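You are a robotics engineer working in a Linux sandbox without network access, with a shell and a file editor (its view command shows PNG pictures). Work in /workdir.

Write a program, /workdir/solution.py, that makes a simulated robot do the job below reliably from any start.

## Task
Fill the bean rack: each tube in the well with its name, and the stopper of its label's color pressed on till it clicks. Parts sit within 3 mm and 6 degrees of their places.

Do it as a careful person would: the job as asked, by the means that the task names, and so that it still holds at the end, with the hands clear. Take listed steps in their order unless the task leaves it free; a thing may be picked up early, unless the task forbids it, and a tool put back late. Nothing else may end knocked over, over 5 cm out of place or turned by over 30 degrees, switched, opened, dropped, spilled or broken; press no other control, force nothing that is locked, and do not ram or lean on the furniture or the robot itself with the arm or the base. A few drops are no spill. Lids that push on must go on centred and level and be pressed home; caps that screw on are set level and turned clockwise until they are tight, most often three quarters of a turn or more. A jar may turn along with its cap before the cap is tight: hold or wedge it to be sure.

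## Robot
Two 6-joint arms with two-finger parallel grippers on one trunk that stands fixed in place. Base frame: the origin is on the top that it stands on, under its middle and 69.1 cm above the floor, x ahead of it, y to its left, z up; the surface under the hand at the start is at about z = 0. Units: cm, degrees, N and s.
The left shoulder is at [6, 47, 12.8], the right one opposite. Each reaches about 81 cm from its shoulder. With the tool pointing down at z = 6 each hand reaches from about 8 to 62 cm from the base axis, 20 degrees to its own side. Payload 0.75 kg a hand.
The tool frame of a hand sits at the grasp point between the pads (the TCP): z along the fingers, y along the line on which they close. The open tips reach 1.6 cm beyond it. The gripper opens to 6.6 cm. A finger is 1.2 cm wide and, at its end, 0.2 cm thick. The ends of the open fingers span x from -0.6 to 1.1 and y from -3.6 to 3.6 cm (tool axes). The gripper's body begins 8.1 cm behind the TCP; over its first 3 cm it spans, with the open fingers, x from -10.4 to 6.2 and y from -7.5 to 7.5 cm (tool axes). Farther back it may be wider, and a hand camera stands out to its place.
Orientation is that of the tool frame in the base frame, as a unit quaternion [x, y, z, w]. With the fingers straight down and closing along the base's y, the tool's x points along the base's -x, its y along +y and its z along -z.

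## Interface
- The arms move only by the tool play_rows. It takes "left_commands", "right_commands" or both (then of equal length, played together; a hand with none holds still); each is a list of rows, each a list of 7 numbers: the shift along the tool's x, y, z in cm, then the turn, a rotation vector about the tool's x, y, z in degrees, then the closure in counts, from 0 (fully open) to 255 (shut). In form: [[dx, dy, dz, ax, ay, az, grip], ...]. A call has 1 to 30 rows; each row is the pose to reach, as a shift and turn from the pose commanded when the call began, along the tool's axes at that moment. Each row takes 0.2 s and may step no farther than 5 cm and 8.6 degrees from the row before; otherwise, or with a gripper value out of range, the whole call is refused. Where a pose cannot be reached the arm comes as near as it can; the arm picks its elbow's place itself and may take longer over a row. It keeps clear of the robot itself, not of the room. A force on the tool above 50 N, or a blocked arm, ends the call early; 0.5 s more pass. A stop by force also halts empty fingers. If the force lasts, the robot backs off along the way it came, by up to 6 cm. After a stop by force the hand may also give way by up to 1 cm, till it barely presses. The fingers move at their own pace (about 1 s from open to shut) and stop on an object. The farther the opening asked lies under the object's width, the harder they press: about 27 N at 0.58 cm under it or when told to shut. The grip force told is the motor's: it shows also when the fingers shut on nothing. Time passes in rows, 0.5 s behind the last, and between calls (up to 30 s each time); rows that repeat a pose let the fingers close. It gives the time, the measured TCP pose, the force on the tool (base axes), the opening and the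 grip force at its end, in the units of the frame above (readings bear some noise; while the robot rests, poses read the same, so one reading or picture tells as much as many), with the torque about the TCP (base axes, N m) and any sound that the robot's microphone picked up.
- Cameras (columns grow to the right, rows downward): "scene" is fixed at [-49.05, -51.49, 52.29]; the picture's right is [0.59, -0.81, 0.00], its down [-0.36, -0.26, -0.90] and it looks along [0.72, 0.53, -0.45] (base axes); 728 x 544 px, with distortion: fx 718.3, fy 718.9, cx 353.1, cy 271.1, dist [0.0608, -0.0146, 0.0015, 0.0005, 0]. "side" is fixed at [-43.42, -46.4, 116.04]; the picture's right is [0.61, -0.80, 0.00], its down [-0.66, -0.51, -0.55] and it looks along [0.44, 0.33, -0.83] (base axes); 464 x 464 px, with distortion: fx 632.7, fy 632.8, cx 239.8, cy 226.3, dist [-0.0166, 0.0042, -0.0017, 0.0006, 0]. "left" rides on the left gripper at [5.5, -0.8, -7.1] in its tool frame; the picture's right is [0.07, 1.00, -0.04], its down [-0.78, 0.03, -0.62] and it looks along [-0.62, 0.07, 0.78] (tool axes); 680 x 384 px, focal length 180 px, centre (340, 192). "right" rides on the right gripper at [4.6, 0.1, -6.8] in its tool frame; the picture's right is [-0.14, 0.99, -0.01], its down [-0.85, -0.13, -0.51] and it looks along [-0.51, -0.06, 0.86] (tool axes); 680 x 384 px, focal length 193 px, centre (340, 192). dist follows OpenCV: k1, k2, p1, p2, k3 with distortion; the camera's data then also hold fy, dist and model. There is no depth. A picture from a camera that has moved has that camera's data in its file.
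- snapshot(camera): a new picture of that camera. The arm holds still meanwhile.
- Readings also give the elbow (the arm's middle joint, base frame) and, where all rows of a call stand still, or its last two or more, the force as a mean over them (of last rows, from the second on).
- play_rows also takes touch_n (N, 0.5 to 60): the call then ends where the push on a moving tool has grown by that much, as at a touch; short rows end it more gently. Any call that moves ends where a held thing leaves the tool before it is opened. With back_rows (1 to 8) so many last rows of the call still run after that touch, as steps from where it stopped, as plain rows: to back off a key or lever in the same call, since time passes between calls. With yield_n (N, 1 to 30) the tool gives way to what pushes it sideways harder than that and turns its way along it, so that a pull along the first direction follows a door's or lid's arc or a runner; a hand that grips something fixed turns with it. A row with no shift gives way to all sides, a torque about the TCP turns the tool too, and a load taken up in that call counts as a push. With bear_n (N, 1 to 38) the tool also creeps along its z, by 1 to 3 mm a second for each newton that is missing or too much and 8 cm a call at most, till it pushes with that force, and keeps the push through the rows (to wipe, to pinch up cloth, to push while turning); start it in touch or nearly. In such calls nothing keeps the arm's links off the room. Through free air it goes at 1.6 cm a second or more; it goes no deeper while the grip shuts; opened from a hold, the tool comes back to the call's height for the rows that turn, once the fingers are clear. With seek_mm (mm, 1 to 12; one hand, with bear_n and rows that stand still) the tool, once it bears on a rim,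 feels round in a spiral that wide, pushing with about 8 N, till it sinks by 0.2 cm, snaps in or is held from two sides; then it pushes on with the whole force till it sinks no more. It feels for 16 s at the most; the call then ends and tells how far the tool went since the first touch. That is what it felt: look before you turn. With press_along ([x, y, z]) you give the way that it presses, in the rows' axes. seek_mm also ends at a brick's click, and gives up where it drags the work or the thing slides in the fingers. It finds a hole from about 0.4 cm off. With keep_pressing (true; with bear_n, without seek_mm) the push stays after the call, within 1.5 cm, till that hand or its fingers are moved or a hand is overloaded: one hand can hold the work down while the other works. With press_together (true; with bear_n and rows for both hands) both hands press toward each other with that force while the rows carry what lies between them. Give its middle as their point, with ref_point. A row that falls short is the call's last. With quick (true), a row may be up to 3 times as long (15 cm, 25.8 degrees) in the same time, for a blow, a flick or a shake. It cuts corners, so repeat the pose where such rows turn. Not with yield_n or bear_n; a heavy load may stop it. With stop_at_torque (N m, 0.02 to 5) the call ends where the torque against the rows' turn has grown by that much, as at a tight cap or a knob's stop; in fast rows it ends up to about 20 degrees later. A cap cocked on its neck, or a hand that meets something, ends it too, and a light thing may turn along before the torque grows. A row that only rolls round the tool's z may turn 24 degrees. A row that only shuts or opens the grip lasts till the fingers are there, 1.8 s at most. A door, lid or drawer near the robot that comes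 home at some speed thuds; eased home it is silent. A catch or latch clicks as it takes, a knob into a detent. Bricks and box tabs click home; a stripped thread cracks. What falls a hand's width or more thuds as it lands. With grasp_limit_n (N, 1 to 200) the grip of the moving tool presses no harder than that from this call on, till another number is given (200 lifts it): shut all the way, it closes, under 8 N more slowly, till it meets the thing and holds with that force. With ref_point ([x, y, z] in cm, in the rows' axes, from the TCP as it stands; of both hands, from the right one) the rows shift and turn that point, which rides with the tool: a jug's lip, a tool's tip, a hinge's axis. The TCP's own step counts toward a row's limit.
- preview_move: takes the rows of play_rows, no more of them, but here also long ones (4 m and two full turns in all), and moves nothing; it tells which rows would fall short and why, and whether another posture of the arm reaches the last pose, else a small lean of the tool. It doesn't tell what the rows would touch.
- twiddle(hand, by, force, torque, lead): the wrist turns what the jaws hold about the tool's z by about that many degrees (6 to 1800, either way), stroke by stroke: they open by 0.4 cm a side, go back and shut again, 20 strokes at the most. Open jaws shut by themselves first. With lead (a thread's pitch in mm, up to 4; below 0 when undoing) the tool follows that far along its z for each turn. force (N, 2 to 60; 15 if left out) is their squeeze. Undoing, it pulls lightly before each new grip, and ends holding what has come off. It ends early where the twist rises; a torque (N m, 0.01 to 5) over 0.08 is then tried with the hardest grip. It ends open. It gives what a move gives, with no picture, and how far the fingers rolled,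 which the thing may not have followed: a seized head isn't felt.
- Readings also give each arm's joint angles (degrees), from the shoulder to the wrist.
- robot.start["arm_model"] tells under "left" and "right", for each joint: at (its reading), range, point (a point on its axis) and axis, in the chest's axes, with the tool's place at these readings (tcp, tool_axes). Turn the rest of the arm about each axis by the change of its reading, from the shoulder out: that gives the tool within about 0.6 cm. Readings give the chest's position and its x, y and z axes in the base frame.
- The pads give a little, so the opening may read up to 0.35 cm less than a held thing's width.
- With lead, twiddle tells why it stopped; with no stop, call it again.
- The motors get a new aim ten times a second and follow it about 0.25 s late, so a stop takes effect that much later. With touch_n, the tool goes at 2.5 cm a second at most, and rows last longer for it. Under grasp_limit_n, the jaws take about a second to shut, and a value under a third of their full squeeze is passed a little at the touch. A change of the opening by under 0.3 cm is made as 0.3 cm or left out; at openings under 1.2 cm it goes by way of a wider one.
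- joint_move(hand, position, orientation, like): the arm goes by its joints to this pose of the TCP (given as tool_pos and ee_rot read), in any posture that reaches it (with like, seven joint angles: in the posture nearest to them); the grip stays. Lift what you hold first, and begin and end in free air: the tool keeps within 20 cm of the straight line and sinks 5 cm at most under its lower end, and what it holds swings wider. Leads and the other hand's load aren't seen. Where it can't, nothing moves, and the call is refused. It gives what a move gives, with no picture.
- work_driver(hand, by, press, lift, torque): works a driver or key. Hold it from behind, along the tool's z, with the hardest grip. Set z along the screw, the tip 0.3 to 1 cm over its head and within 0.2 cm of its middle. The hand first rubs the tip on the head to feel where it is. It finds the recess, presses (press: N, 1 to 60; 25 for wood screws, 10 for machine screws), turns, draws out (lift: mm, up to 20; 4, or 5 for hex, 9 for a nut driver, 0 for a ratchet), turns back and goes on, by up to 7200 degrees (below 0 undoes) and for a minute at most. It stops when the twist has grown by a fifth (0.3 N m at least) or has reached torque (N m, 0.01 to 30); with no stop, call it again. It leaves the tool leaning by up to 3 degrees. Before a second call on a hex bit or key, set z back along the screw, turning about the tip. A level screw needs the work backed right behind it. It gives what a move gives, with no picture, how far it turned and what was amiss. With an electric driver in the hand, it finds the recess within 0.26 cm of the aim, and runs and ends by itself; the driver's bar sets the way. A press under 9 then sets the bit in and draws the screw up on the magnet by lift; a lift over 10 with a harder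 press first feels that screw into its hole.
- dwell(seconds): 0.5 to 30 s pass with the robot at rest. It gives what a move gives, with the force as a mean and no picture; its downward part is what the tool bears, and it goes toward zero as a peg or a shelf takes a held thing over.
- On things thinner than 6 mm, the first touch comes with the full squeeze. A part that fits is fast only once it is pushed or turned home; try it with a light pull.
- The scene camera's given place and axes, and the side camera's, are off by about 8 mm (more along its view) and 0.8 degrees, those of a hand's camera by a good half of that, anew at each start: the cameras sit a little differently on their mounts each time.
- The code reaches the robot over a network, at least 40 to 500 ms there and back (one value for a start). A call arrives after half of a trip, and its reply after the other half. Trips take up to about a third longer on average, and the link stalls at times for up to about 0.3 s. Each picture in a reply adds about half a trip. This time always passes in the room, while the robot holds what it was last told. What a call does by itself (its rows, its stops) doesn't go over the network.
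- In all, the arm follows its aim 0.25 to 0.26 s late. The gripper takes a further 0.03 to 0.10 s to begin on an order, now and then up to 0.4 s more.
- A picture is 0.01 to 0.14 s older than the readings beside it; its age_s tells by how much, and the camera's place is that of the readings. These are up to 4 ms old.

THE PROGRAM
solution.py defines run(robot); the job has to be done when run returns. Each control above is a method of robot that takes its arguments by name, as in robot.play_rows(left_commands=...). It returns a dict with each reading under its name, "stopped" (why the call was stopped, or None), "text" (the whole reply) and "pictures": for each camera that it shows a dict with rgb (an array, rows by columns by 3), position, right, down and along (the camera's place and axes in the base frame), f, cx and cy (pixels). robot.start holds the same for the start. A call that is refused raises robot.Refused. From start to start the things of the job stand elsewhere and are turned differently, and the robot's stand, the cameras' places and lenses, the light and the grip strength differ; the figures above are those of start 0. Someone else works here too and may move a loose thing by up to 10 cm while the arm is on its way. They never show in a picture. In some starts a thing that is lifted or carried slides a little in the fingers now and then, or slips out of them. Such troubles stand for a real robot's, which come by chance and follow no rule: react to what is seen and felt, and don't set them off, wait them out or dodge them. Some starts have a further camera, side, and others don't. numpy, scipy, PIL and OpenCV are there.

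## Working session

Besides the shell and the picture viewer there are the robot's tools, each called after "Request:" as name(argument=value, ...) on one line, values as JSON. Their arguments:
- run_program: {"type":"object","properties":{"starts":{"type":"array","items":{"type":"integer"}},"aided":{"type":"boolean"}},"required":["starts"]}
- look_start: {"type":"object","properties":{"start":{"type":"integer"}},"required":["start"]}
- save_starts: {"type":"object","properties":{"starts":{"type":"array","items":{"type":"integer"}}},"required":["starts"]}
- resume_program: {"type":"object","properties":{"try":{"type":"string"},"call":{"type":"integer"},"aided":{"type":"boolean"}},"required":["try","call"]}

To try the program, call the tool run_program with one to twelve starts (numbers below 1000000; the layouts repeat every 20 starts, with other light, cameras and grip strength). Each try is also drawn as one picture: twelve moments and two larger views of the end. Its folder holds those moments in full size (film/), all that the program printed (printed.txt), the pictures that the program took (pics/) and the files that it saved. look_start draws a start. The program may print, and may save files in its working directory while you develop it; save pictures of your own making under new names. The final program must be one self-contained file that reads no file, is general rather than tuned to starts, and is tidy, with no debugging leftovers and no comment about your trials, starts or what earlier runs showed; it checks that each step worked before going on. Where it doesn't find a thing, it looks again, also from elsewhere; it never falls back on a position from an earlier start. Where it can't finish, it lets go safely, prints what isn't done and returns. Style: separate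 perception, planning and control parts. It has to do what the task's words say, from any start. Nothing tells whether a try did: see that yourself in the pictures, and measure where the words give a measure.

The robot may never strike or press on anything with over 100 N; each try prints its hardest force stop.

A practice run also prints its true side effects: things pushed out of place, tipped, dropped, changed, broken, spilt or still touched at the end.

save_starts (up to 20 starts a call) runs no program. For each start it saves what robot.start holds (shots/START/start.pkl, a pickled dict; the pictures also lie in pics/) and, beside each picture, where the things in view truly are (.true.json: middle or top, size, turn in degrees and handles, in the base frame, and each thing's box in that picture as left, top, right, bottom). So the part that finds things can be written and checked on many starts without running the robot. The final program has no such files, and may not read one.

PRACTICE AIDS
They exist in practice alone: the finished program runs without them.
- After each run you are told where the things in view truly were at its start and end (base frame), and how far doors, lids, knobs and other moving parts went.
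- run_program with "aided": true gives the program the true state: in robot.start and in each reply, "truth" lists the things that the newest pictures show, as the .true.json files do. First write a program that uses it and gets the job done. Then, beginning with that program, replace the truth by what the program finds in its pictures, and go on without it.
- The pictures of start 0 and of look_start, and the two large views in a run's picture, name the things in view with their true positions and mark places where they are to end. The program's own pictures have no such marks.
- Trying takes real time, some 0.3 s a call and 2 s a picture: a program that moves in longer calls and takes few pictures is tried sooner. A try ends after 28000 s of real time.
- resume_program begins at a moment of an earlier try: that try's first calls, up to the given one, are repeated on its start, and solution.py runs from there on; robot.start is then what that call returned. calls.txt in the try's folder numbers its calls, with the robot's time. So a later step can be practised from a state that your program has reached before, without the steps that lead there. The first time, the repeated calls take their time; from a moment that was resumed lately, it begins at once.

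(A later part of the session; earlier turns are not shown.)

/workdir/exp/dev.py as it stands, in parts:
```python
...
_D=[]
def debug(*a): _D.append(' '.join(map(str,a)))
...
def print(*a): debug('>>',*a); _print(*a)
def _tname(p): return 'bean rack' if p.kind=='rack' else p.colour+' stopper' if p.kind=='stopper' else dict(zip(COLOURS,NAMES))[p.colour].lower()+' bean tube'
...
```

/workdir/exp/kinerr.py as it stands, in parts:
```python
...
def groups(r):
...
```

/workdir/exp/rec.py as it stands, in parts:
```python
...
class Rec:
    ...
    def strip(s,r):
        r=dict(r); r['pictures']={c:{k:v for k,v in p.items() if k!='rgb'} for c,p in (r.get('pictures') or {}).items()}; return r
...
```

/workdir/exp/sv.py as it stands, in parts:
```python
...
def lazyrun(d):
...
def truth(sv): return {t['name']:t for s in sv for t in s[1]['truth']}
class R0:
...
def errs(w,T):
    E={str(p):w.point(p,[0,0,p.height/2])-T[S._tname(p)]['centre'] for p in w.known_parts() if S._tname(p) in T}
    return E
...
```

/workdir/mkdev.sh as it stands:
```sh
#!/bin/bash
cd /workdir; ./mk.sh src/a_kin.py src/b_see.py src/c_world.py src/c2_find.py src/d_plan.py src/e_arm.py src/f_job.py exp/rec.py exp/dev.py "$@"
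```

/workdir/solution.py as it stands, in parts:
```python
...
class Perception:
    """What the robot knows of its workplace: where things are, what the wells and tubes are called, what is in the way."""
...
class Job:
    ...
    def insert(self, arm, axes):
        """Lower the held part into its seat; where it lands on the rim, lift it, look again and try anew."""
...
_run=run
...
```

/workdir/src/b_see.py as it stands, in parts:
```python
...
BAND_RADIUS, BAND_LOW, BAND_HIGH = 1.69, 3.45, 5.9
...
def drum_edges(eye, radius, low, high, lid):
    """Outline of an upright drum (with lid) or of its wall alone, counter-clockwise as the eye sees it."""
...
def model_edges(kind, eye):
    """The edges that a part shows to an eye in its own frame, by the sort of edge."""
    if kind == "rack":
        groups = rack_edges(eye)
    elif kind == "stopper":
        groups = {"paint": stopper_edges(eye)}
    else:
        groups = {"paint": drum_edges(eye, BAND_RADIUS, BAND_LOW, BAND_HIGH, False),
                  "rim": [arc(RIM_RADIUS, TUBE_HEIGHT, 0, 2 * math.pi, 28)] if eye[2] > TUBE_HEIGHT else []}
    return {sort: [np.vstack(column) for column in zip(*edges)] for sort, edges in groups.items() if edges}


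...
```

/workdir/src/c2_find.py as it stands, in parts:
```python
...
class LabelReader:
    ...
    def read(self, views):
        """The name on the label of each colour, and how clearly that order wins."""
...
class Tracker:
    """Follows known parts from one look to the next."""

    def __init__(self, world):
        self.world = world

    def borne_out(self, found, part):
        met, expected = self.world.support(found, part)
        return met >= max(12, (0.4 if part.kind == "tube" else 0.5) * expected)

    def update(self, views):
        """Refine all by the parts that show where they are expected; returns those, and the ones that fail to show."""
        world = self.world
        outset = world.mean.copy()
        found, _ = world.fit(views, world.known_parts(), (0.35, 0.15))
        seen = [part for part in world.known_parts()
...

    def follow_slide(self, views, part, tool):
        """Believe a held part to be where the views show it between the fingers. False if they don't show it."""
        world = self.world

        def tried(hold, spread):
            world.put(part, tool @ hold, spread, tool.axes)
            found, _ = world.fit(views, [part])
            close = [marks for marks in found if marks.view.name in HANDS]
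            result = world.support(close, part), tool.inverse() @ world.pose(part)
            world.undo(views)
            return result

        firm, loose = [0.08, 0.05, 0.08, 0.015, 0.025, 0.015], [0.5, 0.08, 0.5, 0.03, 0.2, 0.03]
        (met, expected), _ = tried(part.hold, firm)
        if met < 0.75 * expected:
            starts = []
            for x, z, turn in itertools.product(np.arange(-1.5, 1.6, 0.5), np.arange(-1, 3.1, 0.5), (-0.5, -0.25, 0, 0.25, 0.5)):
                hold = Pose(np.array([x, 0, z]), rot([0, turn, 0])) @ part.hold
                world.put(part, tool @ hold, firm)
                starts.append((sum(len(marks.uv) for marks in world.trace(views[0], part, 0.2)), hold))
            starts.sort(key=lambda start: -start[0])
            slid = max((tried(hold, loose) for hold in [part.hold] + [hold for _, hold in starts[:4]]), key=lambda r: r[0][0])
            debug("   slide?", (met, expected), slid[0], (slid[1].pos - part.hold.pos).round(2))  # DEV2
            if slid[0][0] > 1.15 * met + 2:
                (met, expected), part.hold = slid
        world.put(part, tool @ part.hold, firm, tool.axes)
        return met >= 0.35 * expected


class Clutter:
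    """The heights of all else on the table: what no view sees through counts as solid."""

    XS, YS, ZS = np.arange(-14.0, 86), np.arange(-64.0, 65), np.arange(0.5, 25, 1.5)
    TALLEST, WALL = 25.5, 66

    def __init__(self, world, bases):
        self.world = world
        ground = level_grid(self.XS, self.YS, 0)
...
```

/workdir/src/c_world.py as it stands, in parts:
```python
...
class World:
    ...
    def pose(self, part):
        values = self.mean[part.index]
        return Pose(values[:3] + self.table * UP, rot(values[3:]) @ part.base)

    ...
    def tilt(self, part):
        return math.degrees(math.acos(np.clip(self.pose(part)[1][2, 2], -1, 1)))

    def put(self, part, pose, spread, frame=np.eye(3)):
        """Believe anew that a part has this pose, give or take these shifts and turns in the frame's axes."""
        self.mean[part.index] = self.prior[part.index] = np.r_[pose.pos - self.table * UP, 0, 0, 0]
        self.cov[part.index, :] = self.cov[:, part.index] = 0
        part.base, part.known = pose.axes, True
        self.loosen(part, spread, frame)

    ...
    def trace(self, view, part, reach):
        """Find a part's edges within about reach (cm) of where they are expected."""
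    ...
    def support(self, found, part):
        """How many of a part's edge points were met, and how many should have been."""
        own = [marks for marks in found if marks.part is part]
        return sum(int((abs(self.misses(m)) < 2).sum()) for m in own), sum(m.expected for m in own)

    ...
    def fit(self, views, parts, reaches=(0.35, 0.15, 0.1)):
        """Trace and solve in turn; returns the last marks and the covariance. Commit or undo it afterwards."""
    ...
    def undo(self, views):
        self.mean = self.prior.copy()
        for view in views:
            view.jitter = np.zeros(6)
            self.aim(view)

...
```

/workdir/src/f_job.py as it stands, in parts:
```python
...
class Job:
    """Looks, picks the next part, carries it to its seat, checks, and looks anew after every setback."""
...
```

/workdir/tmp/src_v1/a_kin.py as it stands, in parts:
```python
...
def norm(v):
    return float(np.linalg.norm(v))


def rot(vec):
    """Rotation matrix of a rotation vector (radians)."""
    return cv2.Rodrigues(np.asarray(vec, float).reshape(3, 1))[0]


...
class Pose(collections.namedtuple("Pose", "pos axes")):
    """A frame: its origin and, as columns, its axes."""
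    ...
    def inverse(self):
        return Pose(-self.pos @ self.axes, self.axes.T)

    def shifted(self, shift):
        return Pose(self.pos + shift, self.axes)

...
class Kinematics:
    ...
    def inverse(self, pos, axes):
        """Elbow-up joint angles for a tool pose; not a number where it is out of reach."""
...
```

```bash
cd /workdir && cat exp/rec.py exp/dev.py exp/show.py exp/sv.py exp/mv.py; ls runs | tail -30; grep -n "slide\|Setback\|lean" runs/010_start10/debug.txt | head -60
```

```text
import pickle, time
class Rec:
    def __init__(s, robot):
        s.r=robot; s.start=robot.start; s.Refused=robot.Refused; s.log=[('start',{},s.strip(robot.start))]
    def strip(s,r):
        r=dict(r); r['pictures']={c:{k:v for k,v in p.items() if k!='rgb'} for c,p in (r.get('pictures') or {}).items()}; return r
    def __getattr__(s,n):
        def f(**k):
            try: r=getattr(s.r,n)(**k)
            except s.Refused as e:
                s.log.append((n,k,{'refused':str(e)})); raise
            s.log.append((n,k,s.strip(r))); return r
        return f
    def note(s,**k): s.log[-1][2].setdefault('notes',{}).update(k)
    def save(s): pickle.dump(s.log,open('log.pkl','wb'))
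import time, traceback
np.set_printoptions(precision=2,suppress=True,linewidth=170)
_D=[]
def debug(*a): _D.append(' '.join(map(str,a)))
_print=print
def print(*a): debug('>>',*a); _print(*a)
def _tname(p): return 'bean rack' if p.kind=='rack' else p.colour+' stopper' if p.kind=='stopper' else dict(zip(COLOURS,NAMES))[p.colour].lower()+' bean tube'
def _report(s,arm,wanted,missed):
    T={t['name']:t for n,k,r in s.link.robot.log[-2:] for t in r.get('truth') or []}; o=[]
    for p in wanted+[arm.part]*bool(arm.part):
        t=T.get(_tname(p)); f=[m for m in s.sight.tracker.found if m.view.name in HANDS]
        o+=[p.kind,'%d/%d'%s.world.support(f,p)]+([s.world.point(p,[0,0,p.height/2])-t['centre']]+(['tilt %.0f|%s'%(s.world.tilt(p),t.get('tilt'))] if p.kind!='rack' else []) if t else [])
    debug('   look',len(s.link.robot.log)-1,*o,'gone' if missed else '',*missed)
Job.report=_report
_run=run
def run(robot):
    robot=Rec(robot); t=time.time()
    try: _run(robot)
    except Exception: debug(traceback.format_exc()); raise
    finally: robot.save(); debug('real',round(time.time()-t),'cpu',round(time.process_time())); open('debug.txt','w').write('\n'.join(_D)+'\n')
import sys; sys.path.insert(0,'/workdir/exp')
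from sv import *
ims=[]
for a in sys.argv[1:]:
    d,*ks=a.split(':'); log,shots=lazyrun('runs/'+d)
    for k in ks:
        for c,p,r in shots:
            if p['i']==int(k):
                im=p['rgb']; im=im[:,130:550] if c in HANDS else im[80:464,200:620]; im=im.copy(); cv2.putText(im,f'{d[9:]}:{k}',(4,16),0,.5,(255,255,0)); ims.append(im)
save('tmp/g.png',grid(ims,min(3,len(ims))))
import sys,time; sys.path.insert(0,'/workdir')
from lib0 import *
import solution as S
from solution import *
from builtins import print
class Lazy(dict):
    def __missing__(s,k):
        if k=='rgb': return cv2.imread(s['file'])[...,::-1].copy()
        raise KeyError(k)
def lazyrun(d):
    log=pickle.load(open(d+'/log.pkl','rb')); fs={}
    for f in sorted(glob.glob(d+'/pics/*.png'),key=lambda f:int(f.split('/')[-1].split('_')[0])): fs.setdefault(f.split('_')[-1][:-4],[]).append(f)
    shots=[]
    for i,(n,k,r) in enumerate(log):
        if 'left_opening' in r: last=r
        for c,p in list((r.get('pictures') or {}).items()):
            if not fs.get(c): return log,shots
            p=r['pictures'][c]=Lazy(p); p['file']=fs[c].pop(0); p['i']=i; p['truth']=r.get('truth') or []
            if n!='start': shots.append((c,p,last))
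    return log,shots
def surveys(shots):
    out=[];cur=[]
    for k,s in enumerate(shots):
        if s[0] in HANDS:
            if s[2][s[0]+'_tool_pos'][2]>27: cur.append(s)
            else: cur=[]
        elif cur:
            fx=[s]+[x for x in shots[k+1:k+2] if x[0] not in HANDS]
            out.append(fx+cur); cur=[]
    return out
def truth(sv): return {t['name']:t for s in sv for t in s[1]['truth']}
class R0:
    Refused=ValueError
    def __init__(s,st): s.start=st
def errs(w,T):
    E={str(p):w.point(p,[0,0,p.height/2])-T[S._tname(p)]['centre'] for p in w.known_parts() if S._tname(p) in T}
    return E
def flush(): print('\n'.join(S._D)); S._D.clear()
def draw(w,v,found=(),sc=1):
    im=cv2.resize(v.sharp,None,fx=sc,fy=sc,interpolation=cv2.INTER_CUBIC); w.aim(v)
    for p in w.known_parts():
        pos,axes=w.pose(p)
        for sort,(l,d) in model_edges(p.kind,(v.pos-pos)@axes/w.scale).items():
            for uv in v.project(w.point(p,l)):
                u=np.clip((uv+.5)*sc-.5,-99,9999).round().astype(int)
                if 0<=u[0]<im.shape[1] and 0<=u[1]<im.shape[0]: im[u[1],u[0]]=(0,255,255)
    for m in found:
        if m.view is v:
            for uv in m.uv:
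                u=((uv+.5)*sc-.5).round().astype(int); im[u[1]:u[1]+2,u[0]:u[0]+2]=(255,0,255)
    return im
import sys; sys.path.insert(0,'/workdir')
from lib0 import *
from a_kin import *
np.set_printoptions(precision=2,suppress=True,linewidth=200)
def moves(d):
    log=loadrun('runs/'+d,False); last=log[0][2]
    for i,(n,k,r) in enumerate(log):
        if n=='play_rows' and 'refused' not in r:
            h='left' if 'left_commands' in k else 'right'; yield i,h,np.array(k[h+'_commands']),k,last,r
        if 'left_opening' in r: last=r
if __name__=='__main__':
  for a in sys.argv[1:]:
    d,lo,hi=a.split(':'); print(d)
    for i,h,rows,k,last,r in moves(d):
        if int(lo)<=i<=int(hi):
            p0,p1=read_pose(last,h),read_pose(r,h); c=p0.axes@rows[-1,:3]
            print(i,h[0],len(rows),'T' if 'touch_n' in k else '','pos',p1.pos,'cmd',c,'miss',p1.pos-p0.pos-c,'F',np.round(r[h+'_ft_force']),'q',np.degrees(read_joints(r,h)).round(),r[h+'_opening'],(r['stopped'] or '')[:90],r.get('heard') or '')
004_start0
004_start1
004_start13
004_start2
004_start25
004_start4
004_start6
004_start9
005_start0
006_start0
007_start0
008_start0
009_start1
009_start2
009_start3
009_start4
009_start5
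009_start6
010_start1
010_start10
010_start11
010_start12
010_start13
010_start14
010_start15
010_start2
010_start5
010_start7
010_start8
010_start9
21:blue tube right cost 2.6 lean 30 None t 51.8
26:   slide? (28, 44) (29, 43) [-0.31  0.01 -0.25]
28:   slide? (35, 48) (36, 48) [0.05 0.02 0.08]
30:   slide? (35, 49) (35, 49) [-0.04  0.01  0.01]
35:yellow tube right cost 0.0 lean 0 None t 108.8
40:   slide? (28, 41) (30, 41) [0.08 0.   0.02]
47:red tube right cost 1.9 lean -15 None t 141.3
52:   slide? (14, 42) (15, 47) [ 2.74 -0.02  0.69]
54:   slide? (7, 42) (11, 48) [ 0.76 -0.    1.45]
56:>> Setback: the right hand cannot reach that far.
57:>> Setback: the right hand finds no free way.
58:>> Setback: the right hand finds no free way.
59:>> Setback: the right hand finds no free way.
60:>> Setback: the right hand finds no free way.
62:   slide? (0, 46) (14, 52) [ 5.12 -0.01  1.72]
66:>> Setback: the red tube is not where it was.
```

```bash
cd /workdir && export OPENBLAS_NUM_THREADS=1; sed -n 44,68p runs/010_start10/debug.txt; python exp/show.py 010_start10:88:91:94 010_start2:106:109:69
```

```text
   in [-0.05  0.    0.05] [1.2 0.5 3. ]
   down [-0.04  0.07  0.24] [1.8 2.  9. ]
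   look 81 tube 48/56 [-0.18  0.14  0.16] tilt 0|0 rack 44/55 [-0.17  0.12  0.1 ] 
red tube right cost 1.9 lean -15 None t 141.3
   look 83 
   look 85 tube 28/56 [-0.26  0.19  0.08] tilt 0|0 
   look 88 tube 28/56 [-0.25  0.18  0.08] tilt 0|0 
   grip -0.12 [-0.1   0.07 -0.02]
   slide? (14, 42) (15, 47) [ 2.74 -0.02  0.69]
   look 91 tube 0/0 [-0.18  0.13  0.07] tilt 1|0 
   slide? (7, 42) (11, 48) [ 0.76 -0.    1.45]
   look 95 rack 48/65 [-0.18  0.14  0.1 ] tube 0/0 [-0.21 -0.02 -1.21] tilt 16|1 
>> Setback: the right hand cannot reach that far.
>> Setback: the right hand finds no free way.
>> Setback: the right hand finds no free way.
>> Setback: the right hand finds no free way.
>> Setback: the right hand finds no free way.
unload red tube 8.000070937854426 [22.    2.   -0.46]
   slide? (0, 46) (14, 52) [ 5.12 -0.01  1.72]
   look 99 tube 0/0 [-0.82 -2.18 -3.52] tilt 28|17 
   left? red tube [0.] [1.] False
   look 106 tube 0/0 [1.3  3.4  2.69] tilt 0|90 gone red tube
>> Setback: the red tube is not where it was.
>> Not done: red tube, green tube, blue stopper, yellow stopper, red stopper, green stopper
real 217 cpu 25
```

View /workdir/tmp/g.png

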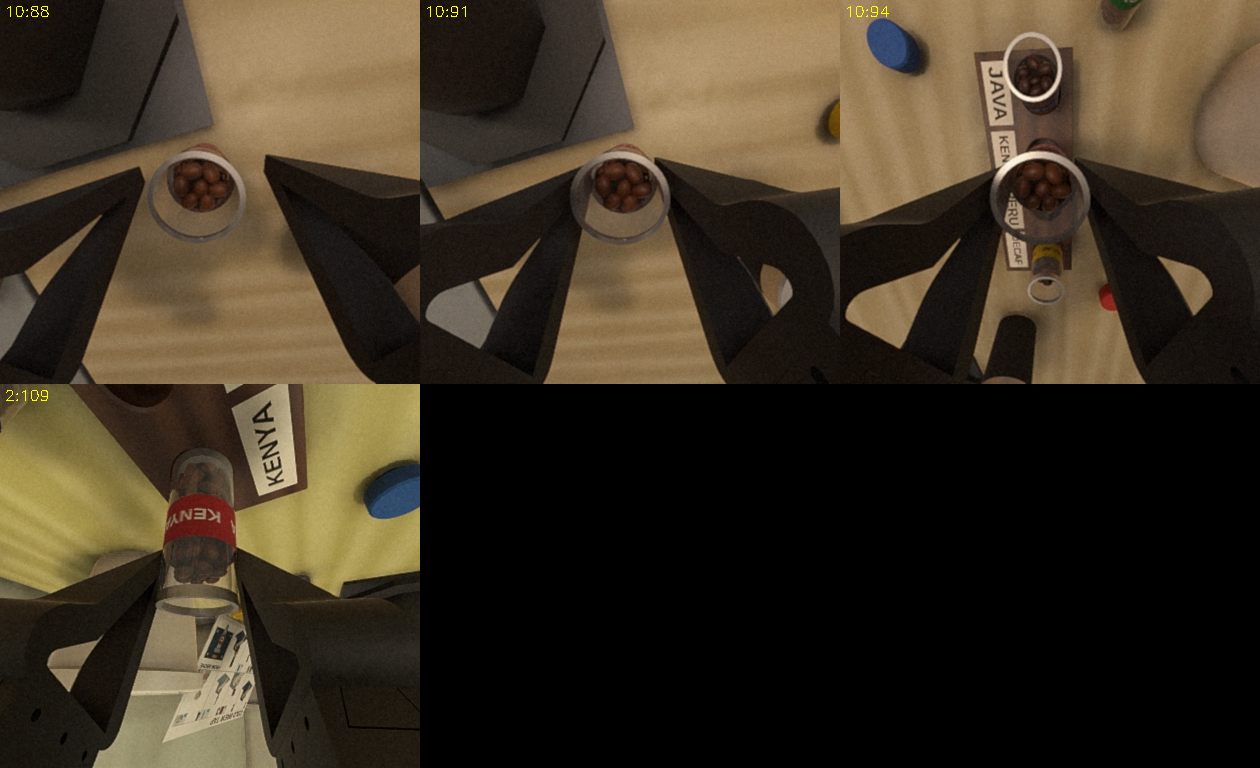

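```bash
cd /workdir && python - <<'E'
import re,glob
L=[]
for f in sorted(glob.glob('runs/0[01][089]_start*/debug.txt')):
    ls=open(f).read().split('\n')
    for i,l in enumerate(ls):
        m=re.match(r'\s+slide\? \((\d+), (\d+)\) \((\d+), (\d+)\) (.*)',l)
        if m:
            a,b,c,d=map(int,m.groups()[:4]); L.append((c/max(d,1)-a/max(b,1),f[5:-10],a,b,c,d,m.group(5),ls[i+1].strip()[:130]))
print(len(L))
for x in sorted(L,reverse=True)[:14]: print('%.2f'%x[0],*x[1:])
print()
for x in sorted(L,key=lambda x:x[2]/max(x[3],1))[:14]: print('%.2f'%x[0],*x[1:])
E
grep -h "   !" runs/010*/debug.txt | cut -c1-110 | sed 's/[0-9.]\+/N/g' | sort | uniq -c | sort -rn | head
```

```text
83
0.74 010_start1 0 43 34 46 [-0.06  0.01  2.18] look 88 rack 47/61 [ 0.17  0.16 -0.12] tube 35/47 [ 0.24  0.22 -0.05] tilt 1|1
0.68 010_start13 7 22 24 24 [ 0.12 -0.01  1.05] look 177 rack 49/49 [ 0.08 -0.25  0.15] stopper 23/24 [ 0.12 -0.19  0.1 ] tilt 3|1
0.68 010_start9 7 41 39 46 [-0.01 -0.03  1.2 ] look 104 tube 37/46 [0.05 0.29 0.06] tilt 1|0
0.52 010_start12 10 43 34 45 [ 0.25 -0.02  1.66] look 91 tube 34/45 [ 0.26 -0.09  0.33] tilt 1|0
0.39 010_start8 8 42 26 45 [-1.03 -0.02  0.5 ] look 93 tube 24/46 [-0.21  0.04  1.17] tilt 15|0
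0.37 010_start8 6 19 11 16 [-0.31  0.08 -0.15] look 251 stopper 0/0 [-0.15 -0.04 -0.01] tilt 14|54
0.27 010_start10 0 46 14 52 [ 5.12 -0.01  1.72] look 99 tube 0/0 [-0.82 -2.18 -3.52] tilt 28|17
0.10 010_start2 28 56 31 52 [ 1.04  0.03 -1.48] look 124 tube 0/0 [-1.76  1.81 -0.64] tilt 1|14
0.09 010_start12 28 45 32 45 [0.09 0.01 0.22] look 114 rack 45/52 [0.31 0.08 0.12] tube 31/45 [ 0.28 -0.02  0.38] tilt 1|1
0.08 009_start3 32 49 36 49 [-0.02 -0.04 -0.08] look 284 rack 42/42 [ 0.14  0.08 -0.14] tube 34/49 [ 0.06  0.04 -0.11] tilt 1|1
0.07 009_start4 35 47 39 48 [-0.05  0.01 -0.01] look 46 rack 34/36 [ 0.29 -0.07 -0.02] tube 37/47 [ 0.34 -0.08 -0.02] tilt 0|0
0.06 010_start2 29 45 34 48 [0.18 0.01 0.35] look 76 rack 20/20 [ 0.27  0.27 -0.15] tube 29/45 [0.18 0.18 0.  ] tilt 3|2
0.06 010_start10 7 42 11 48 [ 0.76 -0.    1.45] look 95 rack 48/65 [-0.18  0.14  0.1 ] tube 0/0 [-0.21 -0.02 -1.21] tilt 16|1
0.06 010_start11 34 49 37 49 [ 0.    0.   -0.04] look 42 rack 45/53 [ 0.21  0.09 -0.03] tube 34/49 [0.24 0.04 0.08] tilt 1|1

0.74 010_start1 0 43 34 46 [-0.06  0.01  2.18] look 88 rack 47/61 [ 0.17  0.16 -0.12] tube 35/47 [ 0.24  0.22 -0.05] tilt 1|1
0.27 010_start10 0 46 14 52 [ 5.12 -0.01  1.72] look 99 tube 0/0 [-0.82 -2.18 -3.52] tilt 28|17
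0.06 010_start10 7 42 11 48 [ 0.76 -0.    1.45] look 95 rack 48/65 [-0.18  0.14  0.1 ] tube 0/0 [-0.21 -0.02 -1.21] tilt 16|1
0.68 010_start9 7 41 39 46 [-0.01 -0.03  1.2 ] look 104 tube 37/46 [0.05 0.29 0.06] tilt 1|0
0.39 010_start8 8 42 26 45 [-1.03 -0.02  0.5 ] look 93 tube 24/46 [-0.21  0.04  1.17] tilt 15|0
0.52 010_start12 10 43 34 45 [ 0.25 -0.02  1.66] look 91 tube 34/45 [ 0.26 -0.09  0.33] tilt 1|0
0.37 010_start8 6 19 11 16 [-0.31  0.08 -0.15] look 251 stopper 0/0 [-0.15 -0.04 -0.01] tilt 14|54
0.68 010_start13 7 22 24 24 [ 0.12 -0.01  1.05] look 177 rack 49/49 [ 0.08 -0.25  0.15] stopper 23/24 [ 0.12 -0.19  0.1 ] tilt 3|1
-0.01 010_start10 14 42 15 47 [ 2.74 -0.02  0.69] look 91 tube 0/0 [-0.18  0.13  0.07] tilt 1|0
0.10 010_start2 28 56 31 52 [ 1.04  0.03 -1.48] look 124 tube 0/0 [-1.76  1.81 -0.64] tilt 1|14
-0.02 010_start2 26 47 25 47 [-0.03 -0.01 -0.03] look 73 tube 26/47 [ 0.48  0.56 -0.04] tilt 1|1
0.00 009_start3 23 40 23 40 [-0.01  0.01 -0.09] look 331 rack 35/39 [ 0.14  0.11 -0.12] tube 22/41 [ 0.08  0.06 -0.03] tilt 0|1
-0.03 010_start13 29 50 28 51 [0.03 0.01 0.  ] look 42 rack 35/37 [ 0.02 -0.3   0.07] tube 28/48 [ 0.09 -0.24  0.09] tilt 1|2
0.00 010_start12 27 45 27 45 [ 0.03 -0.01  0.16] look 94 rack 45/54 [0.31 0.08 0.13] tube 27/45 [ 0.21 -0.01  0.34] tilt 0|0
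     35    ! snap None
      1    ! pop None
```

```bash
cd /workdir && ls runs/010_start12; grep -v "find\|slide?" runs/010_start12/debug.txt | tail -62 | cut -c1-150
```

```text
calls.txt
debug.txt
film
film.png
log.pkl
pics
printed.txt
solution.py
   look 165 tube 33/56 [0.15 0.07 0.21] tilt 0|0 
   look 168 tube 45/56 [0.14 0.07 0.23] tilt 0|0 
   grip -0.12 [-0.06 -0.05 -0.14]
   look 171 tube 34/39 [0.18 0.06 0.24] tilt 1|1 
   look 174 rack 59/59 [0.31 0.07 0.11] tube 34/39 [0.16 0.14 0.24] tilt 0|0 
   look 177 rack 43/50 [0.31 0.07 0.12] tube 37/39 [0.15 0.09 0.18] tilt 0|1 
   in [-0.03  0.01 -0.01] [ 1.1 -1.4  3.7]
   down [ 0.01 -0.01  0.25] [ 1.5 -3.2  9.7]
   look 185 tube 38/56 [0.21 0.17 0.12] tilt 0|0 rack 52/54 [0.31 0.07 0.12] 
blue stopper right cost 0.0 lean 0 None t 338.6
   look 188 
   look 190 stopper 32/32 [0.39 0.01 0.16] tilt 0|0 
>> Setback: the right hand is held back.
   cards ['KENYA', 'PERU', 'JAVA', 'DECAF'] 0.63 [0.83 0.81 0.81 0.83]
   labels ['JAVA', 'DECAF', 'KENYA', 'PERU'] 0.57
blue stopper right cost 0.5 lean 0 None t 403.1
   look 222 
   look 224 stopper 32/32 [0.37 0.03 0.11] tilt 0|0 
   look 227 stopper 31/32 [0.37 0.03 0.12] tilt 0|0 
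   grip -0.26 [-0.04 -0.16 -0.24]
   look 230 stopper 18/18 [0.35 0.07 0.07] tilt 1|1 
   look 233 rack 65/66 [0.3  0.06 0.1 ] stopper 17/18 [0.18 0.15 0.11] tilt 1|0 
   left? blue tube [0.29] [0.95] False
   look 236 rack 63/63 [0.3  0.07 0.11] stopper 17/19 [0.2  0.1  0.16] tilt 0|0 
   in [0.05 0.11 0.16] [1.7 3.1 5.1]
   press 6 [ 0.03 -0.03 -0.03] [ 0.4   1.26 11.86]
   press 12 [ 0.01 -0.04 -0.05] [-4.38 -6.73 15.16]
   press 18 [ 0.01 -0.05 -0.06] [-0.69 -0.49 24.4 ]
   look 248 stopper 32/32 [0.3  0.05 0.09] tilt 1|0 
   look 250 stopper 31/32 [0.29 0.05 0.08] tilt 0|0 
   press 8 [ 0.01 -0.08 -0.01] [-1.32 -1.41  9.89]
   press 15 [ 0.01 -0.07 -0.02] [ 1.58  2.65 20.13]
   press 21 [ 0.02 -0.07 -0.03] [-0.09  0.35 26.01]
   ! snap None
   press 27 [-0.03 -0.11 -0.13] [-2.17 -2.59 29.82]
   look 265 stopper 32/32 [0.27 0.04 0.15] tilt 0|0 
yellow stopper right cost 0.7 lean 0 None t 470.8
   look 267 
   look 269 stopper 31/32 [0.33 0.08 0.07] tilt 0|0 
   look 272 stopper 30/32 [0.32 0.08 0.07] tilt 0|0 
   grip -0.26 [-0.09 -0.09 -0.2 ]
   look 275 stopper 18/18 [0.33 0.13 0.05] tilt 1|1 
   look 278 rack 52/55 [0.3  0.04 0.11] stopper 17/18 [0.26 0.12 0.17] tilt 1|1 
   left? red tube [0.33] [0.] False
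   look 281 rack 52/56 [0.3  0.05 0.11] stopper 19/19 [0.25 0.1  0.17] tilt 1|0 
   in [-0.04  0.08  0.11] [0.6 1.1 3. ]
   press 6 [ 0.02  0.03 -0.03] [ 0.    0.22 11.81]
   press 12 [ 0.01  0.02 -0.04] [-2.4  -3.59 17.13]
   press 18 [ 0.03  0.02 -0.05] [-1.74 -3.15 23.49]
   ! snap None
   left? red tube [0.76] [1.] False
   look 293 stopper 30/32 [0.3  0.07 0.13] tilt 1|0 
   look 295 stopper 31/32 [0.29 0.09 0.12] tilt 0|0 
   press 8 [-0.02 -0.   -0.01] [ 3.33  4.02 16.85]
   press 15 [-0.03 -0.   -0.01] [ 1.94  1.03 22.85]
   press 21 [-0.05 -0.03 -0.02] [ 1.25  1.2  28.81]
   press 27 [-0.05 -0.04 -0.02] [ 0.95  1.26 34.87]
   press 32 [-0.04 -0.05 -0.02] [-4.06 -6.04 37.92]
   press 36 [-0.02 -0.03 -0.01] [-5.02 -7.51 42.42]
>> Setback: a move was refused: row 1 steps farther than a row can; nothing moved.
>> Not done: green tube, yellow stopper, red stopper, green stopper
real 524 cpu 59
```

```bash
cd /workdir && grep -v "find\|slide?" runs/010_start8/debug.txt | tail -64 | head -46| cut -c1-150; python exp/mv.py 010_start12:286:291 | cut -c1-200; grep -h "grip" runs/010*/debug.txt | awk '{print $2}' | sort | uniq -c
```

```text
>> Setback: the left hand is held back.
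   cards ['KENYA', 'JAVA', 'DECAF', 'PERU'] 0.6 [0.82 0.82 0.79 0.8 ]
   labels ['JAVA', 'DECAF', 'KENYA', 'PERU'] 0.49
unload yellow tube 0.8685186107807467 None
   look 163 rack 39/43 [-0.22  0.2  -0.09] tube 39/44 [-0.23  0.3  -0.02] tilt 0|0 
>> Setback: the left hand is held back.
   cards ['KENYA', 'JAVA', 'DECAF', 'PERU'] 0.64 [0.82 0.82 0.79 0.81]
   labels ['JAVA', 'DECAF', 'KENYA', 'PERU'] 0.5
unload yellow tube 0.8537575470141431 None
   look 183 rack 36/40 [-0.22  0.2  -0.08] tube 40/44 [-0.28  0.28 -0.04] tilt 1|0 
   look 186 rack 34/34 [-0.22  0.2  -0.08] tube 39/44 [-0.28  0.29  0.03] tilt 1|0 
   in [-0.03  0.03  0.2 ] [  6.8 -12.    2.4]
   down [0.02 0.03 0.93] [0.8 0.1 4.6]
   look 194 tube 49/56 [-0.29  0.31 -0.06] tilt 0|0 rack 49/49 [-0.22  0.2  -0.08] 
green stopper left cost 3.1 lean 30 None t 349.8
   look 196 
   look 198 stopper 24/26 [-0.42  0.3  -0.05] tilt 0|0 
   look 201 stopper 30/32 [-0.42  0.31 -0.05] tilt 0|0 
   grip -0.24 [0.03 0.08 0.02]
   look 204 stopper 20/20 [-0.38  0.41 -0.09] tilt 1|1 
   look 207 rack 12/12 [-0.23  0.19 -0.07] stopper 20/20 [-0.15  0.11 -0.04] tilt 1|1 
   look 210 rack 20/20 [-0.23  0.19 -0.07] stopper 18/19 [-0.19  0.16 -0.08] tilt 1|1 
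   in [ 0.   -0.1   0.22] [ 3.9 -4.1  3.5]
   press 6 [ 0.02 -0.03 -0.17] [ 2.62 -3.51  9.28]
   press 12 [-0.   -0.01 -0.2 ] [-2.21  4.19 14.  ]
   ! snap None
   press 18 [-0.01 -0.   -0.31] [ 5.11 -9.87 23.9 ]
>> Setback: a move was refused: row 1 steps farther than a row can; nothing moved.
   cards ['KENYA', 'JAVA', 'PERU', 'DECAF'] 0.0 [0.82 0.84 0.   0.  ]
   cards ['KENYA', 'JAVA', 'PERU', 'DECAF'] 0.0 [0.82 0.86 0.   0.  ]
   cards ['KENYA', 'JAVA', 'PERU', 'DECAF'] 0.0 [0.81 0.85 0.   0.  ]
   cards ['KENYA', 'JAVA', 'PERU', 'DECAF'] 0.0 [0.81 0.85 0.   0.  ]
   cards ['KENYA', 'JAVA', 'PERU', 'DECAF'] 0.0 [0.84 0.84 0.   0.  ]
   cards ['KENYA', 'JAVA', 'PERU', 'DECAF'] 0.0 [0.85 0.85 0.   0.  ]
   cards ['KENYA', 'JAVA', 'PERU', 'DECAF'] 0.0 [0.84 0.84 0.   0.  ]
   cards ['KENYA', 'JAVA', 'PERU', 'DECAF'] 0.0 [0.83 0.85 0.   0.  ]
   cards ['KENYA', 'JAVA', 'PERU', 'DECAF'] 0.0 [0.84 0.84 0.   0.  ]
   cards ['KENYA', 'JAVA', 'PERU', 'DECAF'] 0.0 [0.84 0.84 0.   0.  ]
   cards ['KENYA', 'JAVA', 'PERU', 'DECAF'] 0.0 [0.84 0.84 0.   0.  ]
   cards ['KENYA', 'JAVA', 'PERU', 'DECAF'] 0.0 [0.85 0.84 0.   0.  ]
unload green stopper 8.000087658533435 [ 18.   -14.    -0.77]
   ! pop None
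   look 251 stopper 0/0 [-0.15 -0.04 -0.01] tilt 14|54 
>> Setback: the left hand is held back.
   cards ['KENYA', 'JAVA', 'DECAF', 'PERU'] 0.29 [0.82 0.82 0.82 0.  ]
   cards ['KENYA', 'JAVA', 'DECAF', 'PERU'] 0.28 [0.82 0.82 0.82 0.  ]
010_start12
286 r 4  pos [34.35 -9.98 10.2 ] cmd [-0.17 -0.22 -0.84] miss [0.16 0.21 0.83] F [-4. -5. 17.] q [ 53.  25.  79.  -2.  77. -25.] 3.53  
287 r 4  pos [34.37 -9.98 10.19] cmd [-0.17 -0.21 -0.84] miss [0.19 0.21 0.83] F [-2. -4. 24.] q [ 53.  25.  79.  -2.  77. -25.] 3.53  
288 r 2  pos [34.39 -9.95 10.23] cmd [0.44 0.64 2.63] miss [-0.42 -0.61 -2.59] F [-4. -6.  3.] q [ 53.  25.  79.  -2.  78. -25.] 3.53  
289 r 2  pos [34.3  -9.91 10.01] cmd [0. 0. 0.] miss [-0.09  0.04 -0.22] F [-7. -9. -1.] q [ 53.  25.  79.  -2.  78. -26.] 5.21  snap
290 r 7  pos [34.38 -9.8  14.07] cmd [0.19 0.16 5.42] miss [-0.11 -0.05 -1.36] F [ 0. -0. -6.] q [ 53.  24.  73.  -2.  85. -26.] 5.21  
291 r 2  pos [34.4  -9.81 14.14] cmd [0. 0. 0.] miss [ 0.02 -0.01  0.07] F [ 2.  4. -4.] q [ 53.  24.  73.  -2.  85. -26.] 6.6  
      1 -0.08
      5 -0.09
      4 -0.1
      5 -0.11
     13 -0.12
     12 -0.13
      3 -0.14
      3 -0.15
      2 -0.16
      5 -0.21
      1 -0.22
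      6 -0.23
      6 -0.24
      3 -0.25
     12 -0.26
      2 -0.28
      2 -0.29
```

```bash
cd /workdir && cat > exp/replay.py <<'E'
# replays a run with its own solution.py and pickles the perception state at every look with a held part
import sys,importlib.util,copy; sys.path.insert(0,'/workdir/exp')
from sv import lazyrun,pickle,np,os
class Rep:
    class Refused(Exception): pass
    def __init__(s,log): s.all=log; s.start=log[0][2]; s.i=0; s.log=[log[0]]
    def __getattr__(s,n):
        def f(**k):
            s.i+=1
            if s.i>=len(s.all): raise StopIteration
            m,_,r=s.all[s.i]; s.log.append(s.all[s.i])
            assert m==n,(s.i,m,n)
            if 'refused' in r: raise s.Refused(r['refused'])
            return r
        return f
def load(d):
    sp=importlib.util.spec_from_file_location('old',f'runs/{d}/solution.py'); M=importlib.util.module_from_spec(sp); sp.loader.exec_module(M); return M
def state(s):
    w=s.world
    return dict(mean=w.mean.copy(),cov=w.cov.copy(),prior=w.prior.copy(),shift=dict(s.eyes.shift),wells=s.wells,names=s.names,heights=s.clutter.heights.astype(np.float16),parts=[(p.base.copy(),p.known,p.hold and tuple(p.hold)) for p in w.parts])
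if __name__=='__main__':
  for d in sys.argv[1:]:
    M=load(d); log,shots=lazyrun('runs/'+d); rob=Rep(log); out=[]; old=M.Perception.follow
    def follow(s,shots,held,tool):
        out.append((state(s),[(c,p['i']) for c,p,r in shots],held and s.world.parts.index(held),tuple(tool)))
        return old(s,shots,held,tool)
    M.Perception.follow=follow
    try: M._run(rob)
    except Exception as e: print(d,repr(e))
    os.makedirs('tmp/st',exist_ok=True); pickle.dump(out,open(f'tmp/st/{d}.pkl','wb')); print(d,len(out),rob.i,len(log))
E
export OPENBLAS_NUM_THREADS=1; (timeout 560 python exp/replay.py 010_start{1,2,5,7,8,9} > tmp/r1.txt 2>&1 &  timeout 560 python exp/replay.py 010_start{10,11,12,13,14,15} > tmp/r2.txt 2>&1; wait); grep -hv Setback tmp/r1.txt tmp/r2.txt | cut -c1-150
```

```text
Traceback (most recent call last):
  File "/workdir/exp/replay.py", line 3, in <module>
    from sv import lazyrun,pickle,np,os
ImportError: cannot import name 'os' from 'sv' (/workdir/exp/sv.py)
Traceback (most recent call last):
  File "/workdir/exp/replay.py", line 3, in <module>
    from sv import lazyrun,pickle,np,os
ImportError: cannot import name 'os' from 'sv' (/workdir/exp/sv.py)
```

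```bash
cd /workdir && ls runs/010_start10/film runs/010_start10/pics | tail -22 | tr '\n' ' '; python exp/show.py 010_start10:106 010_start8:93 010_start1:87
```

```text
095_right.json 095_right.png 096_scene.json 096_scene.png 098_right.json 098_right.png 100_right.json 100_right.png 104_right.json 104_right.png 107_right.json 107_right.png 111_right.json 111_right.png 112_scene.json 112_scene.png 116_right.json 116_right.png 117_scene.json 117_scene.png 125_right.json 125_right.png 
```

View /workdir/tmp/g.png

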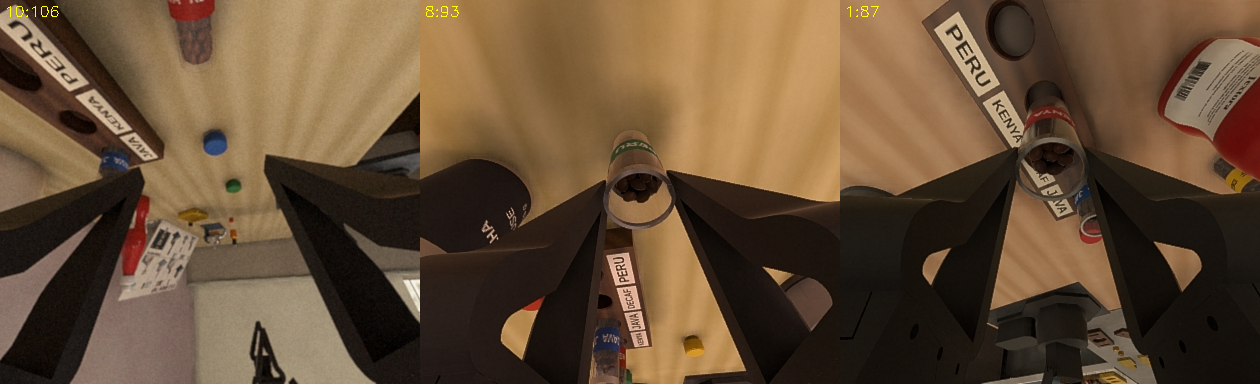

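```bash
cd /workdir && sed -i 's/from sv import lazyrun,pickle,np,os/import os; from sv import lazyrun,pickle,np/' exp/replay.py; export OPENBLAS_NUM_THREADS=1; (timeout 560 python exp/replay.py 010_start{1,2,5,7,8,9} > tmp/r1.txt 2>&1 &  timeout 560 python exp/replay.py 010_start{10,11,12,13,14,15} > tmp/r2.txt 2>&1; wait); grep -hv Setback tmp/r1.txt tmp/r2.txt | cut -c1-150
```

```text
The bean rack is filled.
010_start1 72 400 401
Not done: blue tube, yellow tube, red tube, green tube, blue stopper, yellow stopper, red stopper, green stopper
010_start2 15 130 131
The bean rack is filled.
010_start5 72 360 361
The bean rack is filled.
010_start7 77 389 390
Not done: blue tube, yellow tube, red tube, green tube, blue stopper, yellow stopper, red stopper, green stopper
010_start8 42 293 294
The bean rack is filled.
010_start9 61 304 305
Not done: red tube, green tube, blue stopper, yellow stopper, red stopper, green stopper
010_start10 21 106 107
The bean rack is filled.
010_start11 67 325 326
Not done: green tube, yellow stopper, red stopper, green stopper
010_start12 49 307 308
The bean rack is filled.
010_start13 57 273 274
The bean rack is filled.
010_start14 57 292 293
The bean rack is filled.
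010_start15 59 302 303
```

```bash
cd /workdir && python - <<'E'
import re
p='src/c2_find.py'; s=open(p).read()
a=s.index('    def follow_slide('); b=s.index('class Clutter')
s=s[:a]+'''    def follow_slide(self, views, part, tool):
        """Believe a held part to be where the views show it: as it was taken, slid down or, least likely, turned."""
        world = self.world

        def traced(hold):
            world.put(part, tool @ hold, self.FIRM)
            return sum(len(marks.uv) for marks in world.trace(views[0], part, 0.1))

        def fitted(hold, spread):
            world.put(part, tool @ hold, spread, tool.axes)
            found, _ = world.fit(views, [part])
            met, expected = world.support([marks for marks in found if marks.view is views[0]], part)
            hold = tool.inverse() @ world.pose(part)
            world.undo(views)
            return met / (expected + 5), hold

        slides = [part.hold.shifted(-drop * tool.axes[2]) for drop in np.arange(-1.2, 3.4, 0.2)]
        turns = [Pose(np.array([x, 0, z]), rot([0, turn, 0])) @ part.hold for x, z, turn in
                 itertools.product(np.arange(-1.2, 1.3, 0.4), np.arange(-0.8, 2.9, 0.4), np.arange(-0.6, 0.7, 0.2))]
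        share, _ = fitted(part.hold, self.FIRM)
        for holds, spread, gain in ((slides, self.SLID, 0.15), (turns, self.TURNED, 0.3)):
            if share + gain < 0.75:
                better, hold = max((fitted(hold, spread) for hold in sorted(holds, key=traced)[-4:]), key=lambda fit: fit[0])
                debug("   slide?", round(share, 2), round(better, 2), (hold.pos - part.hold.pos).round(2))  # DEV2
                if better > max(0.42, share + gain):
                    share, part.hold = better, hold
        world.put(part, tool @ part.hold, self.FIRM, tool.axes)


'''+s[b:]
s=s.replace('''    """Follows known parts from one look to the next."""
''','''    """Follows known parts from one look to the next."""

    # How far a held part may be off, as shifts and turns in tool axes.
    FIRM = [0.08, 0.05, 0.08, 0.015, 0.025, 0.015]
    SLID = [0.15, 0.05, 0.25, 0.015, 0.04, 0.015]
    TURNED = [0.4, 0.08, 0.4, 0.03, 0.15, 0.03]
''')
open(p,'w').write(s)
p='src/b_see.py'; s=open(p).read()
s=s.replace('''        groups = {"paint": drum_edges(eye, BAND_RADIUS, BAND_LOW, BAND_HIGH, False),
''','''        grazing = math.hypot(*eye[:2]) - BAND_RADIUS < 0.15 * abs(eye[2] - BAND_LOW)
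        groups = {"paint": [] if grazing else drum_edges(eye, BAND_RADIUS, BAND_LOW, BAND_HIGH, False),
''')
open(p,'w').write(s)
E
./mkdev.sh; cat > exp/held.py <<'E'
import sys; sys.path.insert(0,'/workdir/exp')
from sv import *
def restore(s,st):
    w=s.world; w.mean,w.cov,w.prior=st['mean'].copy(),st['cov'].copy(),st['prior'].copy(); s.eyes.shift=st['shift']; s.wells,s.names=st['wells'],st['names']; s.calibrated=True
    for p,(b,k,h) in zip(w.parts,st['parts']): p.base,p.known,p.hold=b,k,h and Pose(*h)
def cases(d):
    log,shots=lazyrun('runs/'+d); job=Job(R0(log[0][2])); by={(c,p['i']):(c,p,r) for c,p,r in shots}
    for st,keys,held,tool in pickle.load(open(f'tmp/st/{d}.pkl','rb')):
        yield job,st,[by[k] for k in keys],held and job.world.parts[held],Pose(*tool)
if __name__=='__main__':
  drop=float(sys.argv[1]); rng=np.random.default_rng(0); n=bad=0
  for d in sys.argv[2:]:
    for job,st,sh,part,tool in cases(d):
        if not part: continue
        s=job.sight; w=s.world; restore(s,st); h0=part.hold
        if drop: part.hold=part.hold.shifted(tool.axes[2]*rng.uniform(0.5,1)*drop*(1 if part.kind=='tube' else .5))
        S._D.clear(); seen,gone=s.follow(sh,part,tool); T=truth(sh); E=errs(w,T)
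        if str(part) not in E or 'rack' not in E: continue
        e=E[str(part)]-E['rack']; dt=w.tilt(part)-(T[S._tname(part)].get('tilt') or 0); n+=1
        sl=[l.strip() for l in S._D if 'slide' in l]; b=norm(e)>0.5 or abs(dt)>4; bad+=b
        if b or (sl and not drop): print(d,sh[0][1]['i'],part,'BAD' if b else '',part in seen,e,round(dt),sl)
  print(n,bad)
E
export OPENBLAS_NUM_THREADS=1; (timeout 560 python exp/held.py 0 010_start{1,2,5,7,8,9,10,11,12,13,14,15} > tmp/r1.txt 2>&1 &  timeout 560 python exp/held.py 2.2 010_start{1,2,5,7,8,9,10,11,12,13,14,15} > tmp/r2.txt 2>&1; wait); cat tmp/r1.txt tmp/r2.txt | cut -c1-190
```

```text
2110 solution.py
010_start1 87 red tube  True [0.06 0.06 0.07] 0 ['slide? 0.0 0.69 [-0.04 -0.02  2.19]']
010_start2 73 red tube  True [0.18 0.35 0.08] 0 ['slide? 0.5 0.53 [-0.1  -0.01 -0.24]']
010_start2 75 red tube  True [-0.09 -0.09  0.15] 1 ['slide? 0.58 0.65 [0.17 0.   0.34]']
010_start2 88 red tube  True [-0.04 -0.02  0.03] -1 ['slide? 0.56 0.6 [ 0.03 -0.    0.05]']
010_start2 101 red tube  True [-0.07 -0.04  0.05] 0 ['slide? 0.57 0.57 [0.03 0.   0.01]']
010_start2 109 red tube  True [0.04 0.07 0.06] -1 ['slide? 0.56 0.57 [ 0.18  0.   -0.08]']
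010_start2 116 red tube BAD True [ 1.12  2.02 -1.33] -20 []
010_start2 123 red tube BAD False [-2.01  1.52 -0.51] -13 ['slide? 0.46 0.46 [-0.02 -0.   -0.04]']
010_start5 119 green tube  True [ 0.01 -0.06  0.06] 0 ['slide? 0.56 0.58 [ 0.02 -0.01  0.07]']
010_start8 93 green tube  True [-0.01 -0.1   0.2 ] 0 ['slide? 0.17 0.59 [ 0.03 -0.02  1.68]']
010_start8 95 green tube BAD True [0.05 0.21 1.26] -14 ['slide? 0.57 0.52 [-0.06  0.   -0.05]']
010_start8 109 green tube  True [-0.07  0.04  0.16] -1 ['slide? 0.56 0.58 [ 0.03 -0.01  0.31]']
010_start8 116 green tube  True [-0.05 -0.01  0.07] -1 ['slide? 0.56 0.56 [ 0.01 -0.02  0.08]']
010_start9 104 red tube  True [-0.12 -0.01  0.01] 1 ['slide? 0.15 0.78 [-0.02 -0.04  1.22]']
010_start10 39 blue tube  True [-0.08  0.09  0.08] 1 ['slide? 0.57 0.65 [-0.2   0.   -0.26]']
010_start10 94 red tube  True [ 0.   -0.03  0.05] 0 ['slide? 0.37 0.43 [-0.33  0.    1.59]', 'slide? 0.37 0.4 [-0.68 -0.01  2.39]']
010_start10 98 red tube BAD False [ 0.15  0.5  -1.19] -16 ['slide? 0.0 0.16 [ 0.17 -0.02  3.3 ]', 'slide? 0.0 0.23 [ 5.76 -0.03  1.06]']
010_start12 91 green tube  True [-0.05 -0.15  0.18] 1 ['slide? 0.21 0.66 [ 0.26 -0.    1.71]']
010_start12 93 green tube  True [-0.1  -0.09  0.21] 0 ['slide? 0.54 0.56 [ 0.02 -0.01  0.12]']
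010_start12 113 green tube  True [-0.03 -0.11  0.26] 0 ['slide? 0.56 0.64 [0.1  0.   0.17]']
010_start13 41 green tube  True [0.07 0.06 0.03] -1 ['slide? 0.53 0.52 [-0.  0.  0.]']
010_start13 44 green tube  True [ 0.03  0.03 -0.05] 0 ['slide? 0.59 0.56 [-0.06  0.   -0.02]']
010_start13 176 yellow stopper  True [ 0.02  0.05 -0.04] 0 ['slide? 0.26 0.79 [ 0.19 -0.    1.  ]']
297 4
010_start1 87 red tube BAD False [0.02 0.17 4.38] 0 ['slide? 0.0 0.22 [-0.09 -0.06  2.81]', 'slide? 0.0 0.33 [ 0.14 -0.    1.53]']
010_start2 73 red tube BAD True [0.04 0.48 0.31] 2 ['slide? 0.18 0.53 [0.75 0.02 1.18]']
010_start2 116 red tube BAD True [ 0.99  1.82 -1.21] -20 ['slide? 0.25 0.64 [1.21 0.08 0.72]']
010_start2 123 red tube BAD True [-2.05  1.17 -0.59] -11 ['slide? 0.0 0.45 [1.27 0.12 0.85]', 'slide? 0.45 0.52 [ 1.13 -0.11  0.04]']
010_start7 345 yellow stopper BAD False [-0.2   0.04  0.59] 1 []
010_start8 95 green tube BAD True [0.06 0.22 1.28] -14 ['slide? 0.29 0.52 [-0.41  0.    1.45]']
010_start10 39 blue tube BAD True [-0.09  0.23  0.32] 4 ['slide? 0.3 0.65 [0.91 0.03 1.62]']
010_start10 94 red tube BAD False [-0.03 -0.02  1.54] 0 ['slide? 0.41 0.42 [-0.75  0.02  3.04]', 'slide? 0.41 0.28 [-1.29  0.   -2.07]']
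010_start10 98 red tube BAD False [ 0.53  1.42 -0.07] 22 ['slide? 0.0 0.15 [ 0.02  0.02 -1.07]', 'slide? 0.0 0.55 [-3.62  0.02  0.27]']
010_start12 69 yellow tube BAD True [-0.08 -0.34  1.19] 2 ['slide? 0.51 0.63 [ 0.01 -0.01  1.18]']
010_start13 229 green stopper BAD True [0.07 0.04 0.9 ] 0 []
010_start14 185 green stopper BAD True [0.04 0.04 0.63] 0 []
297 12
```

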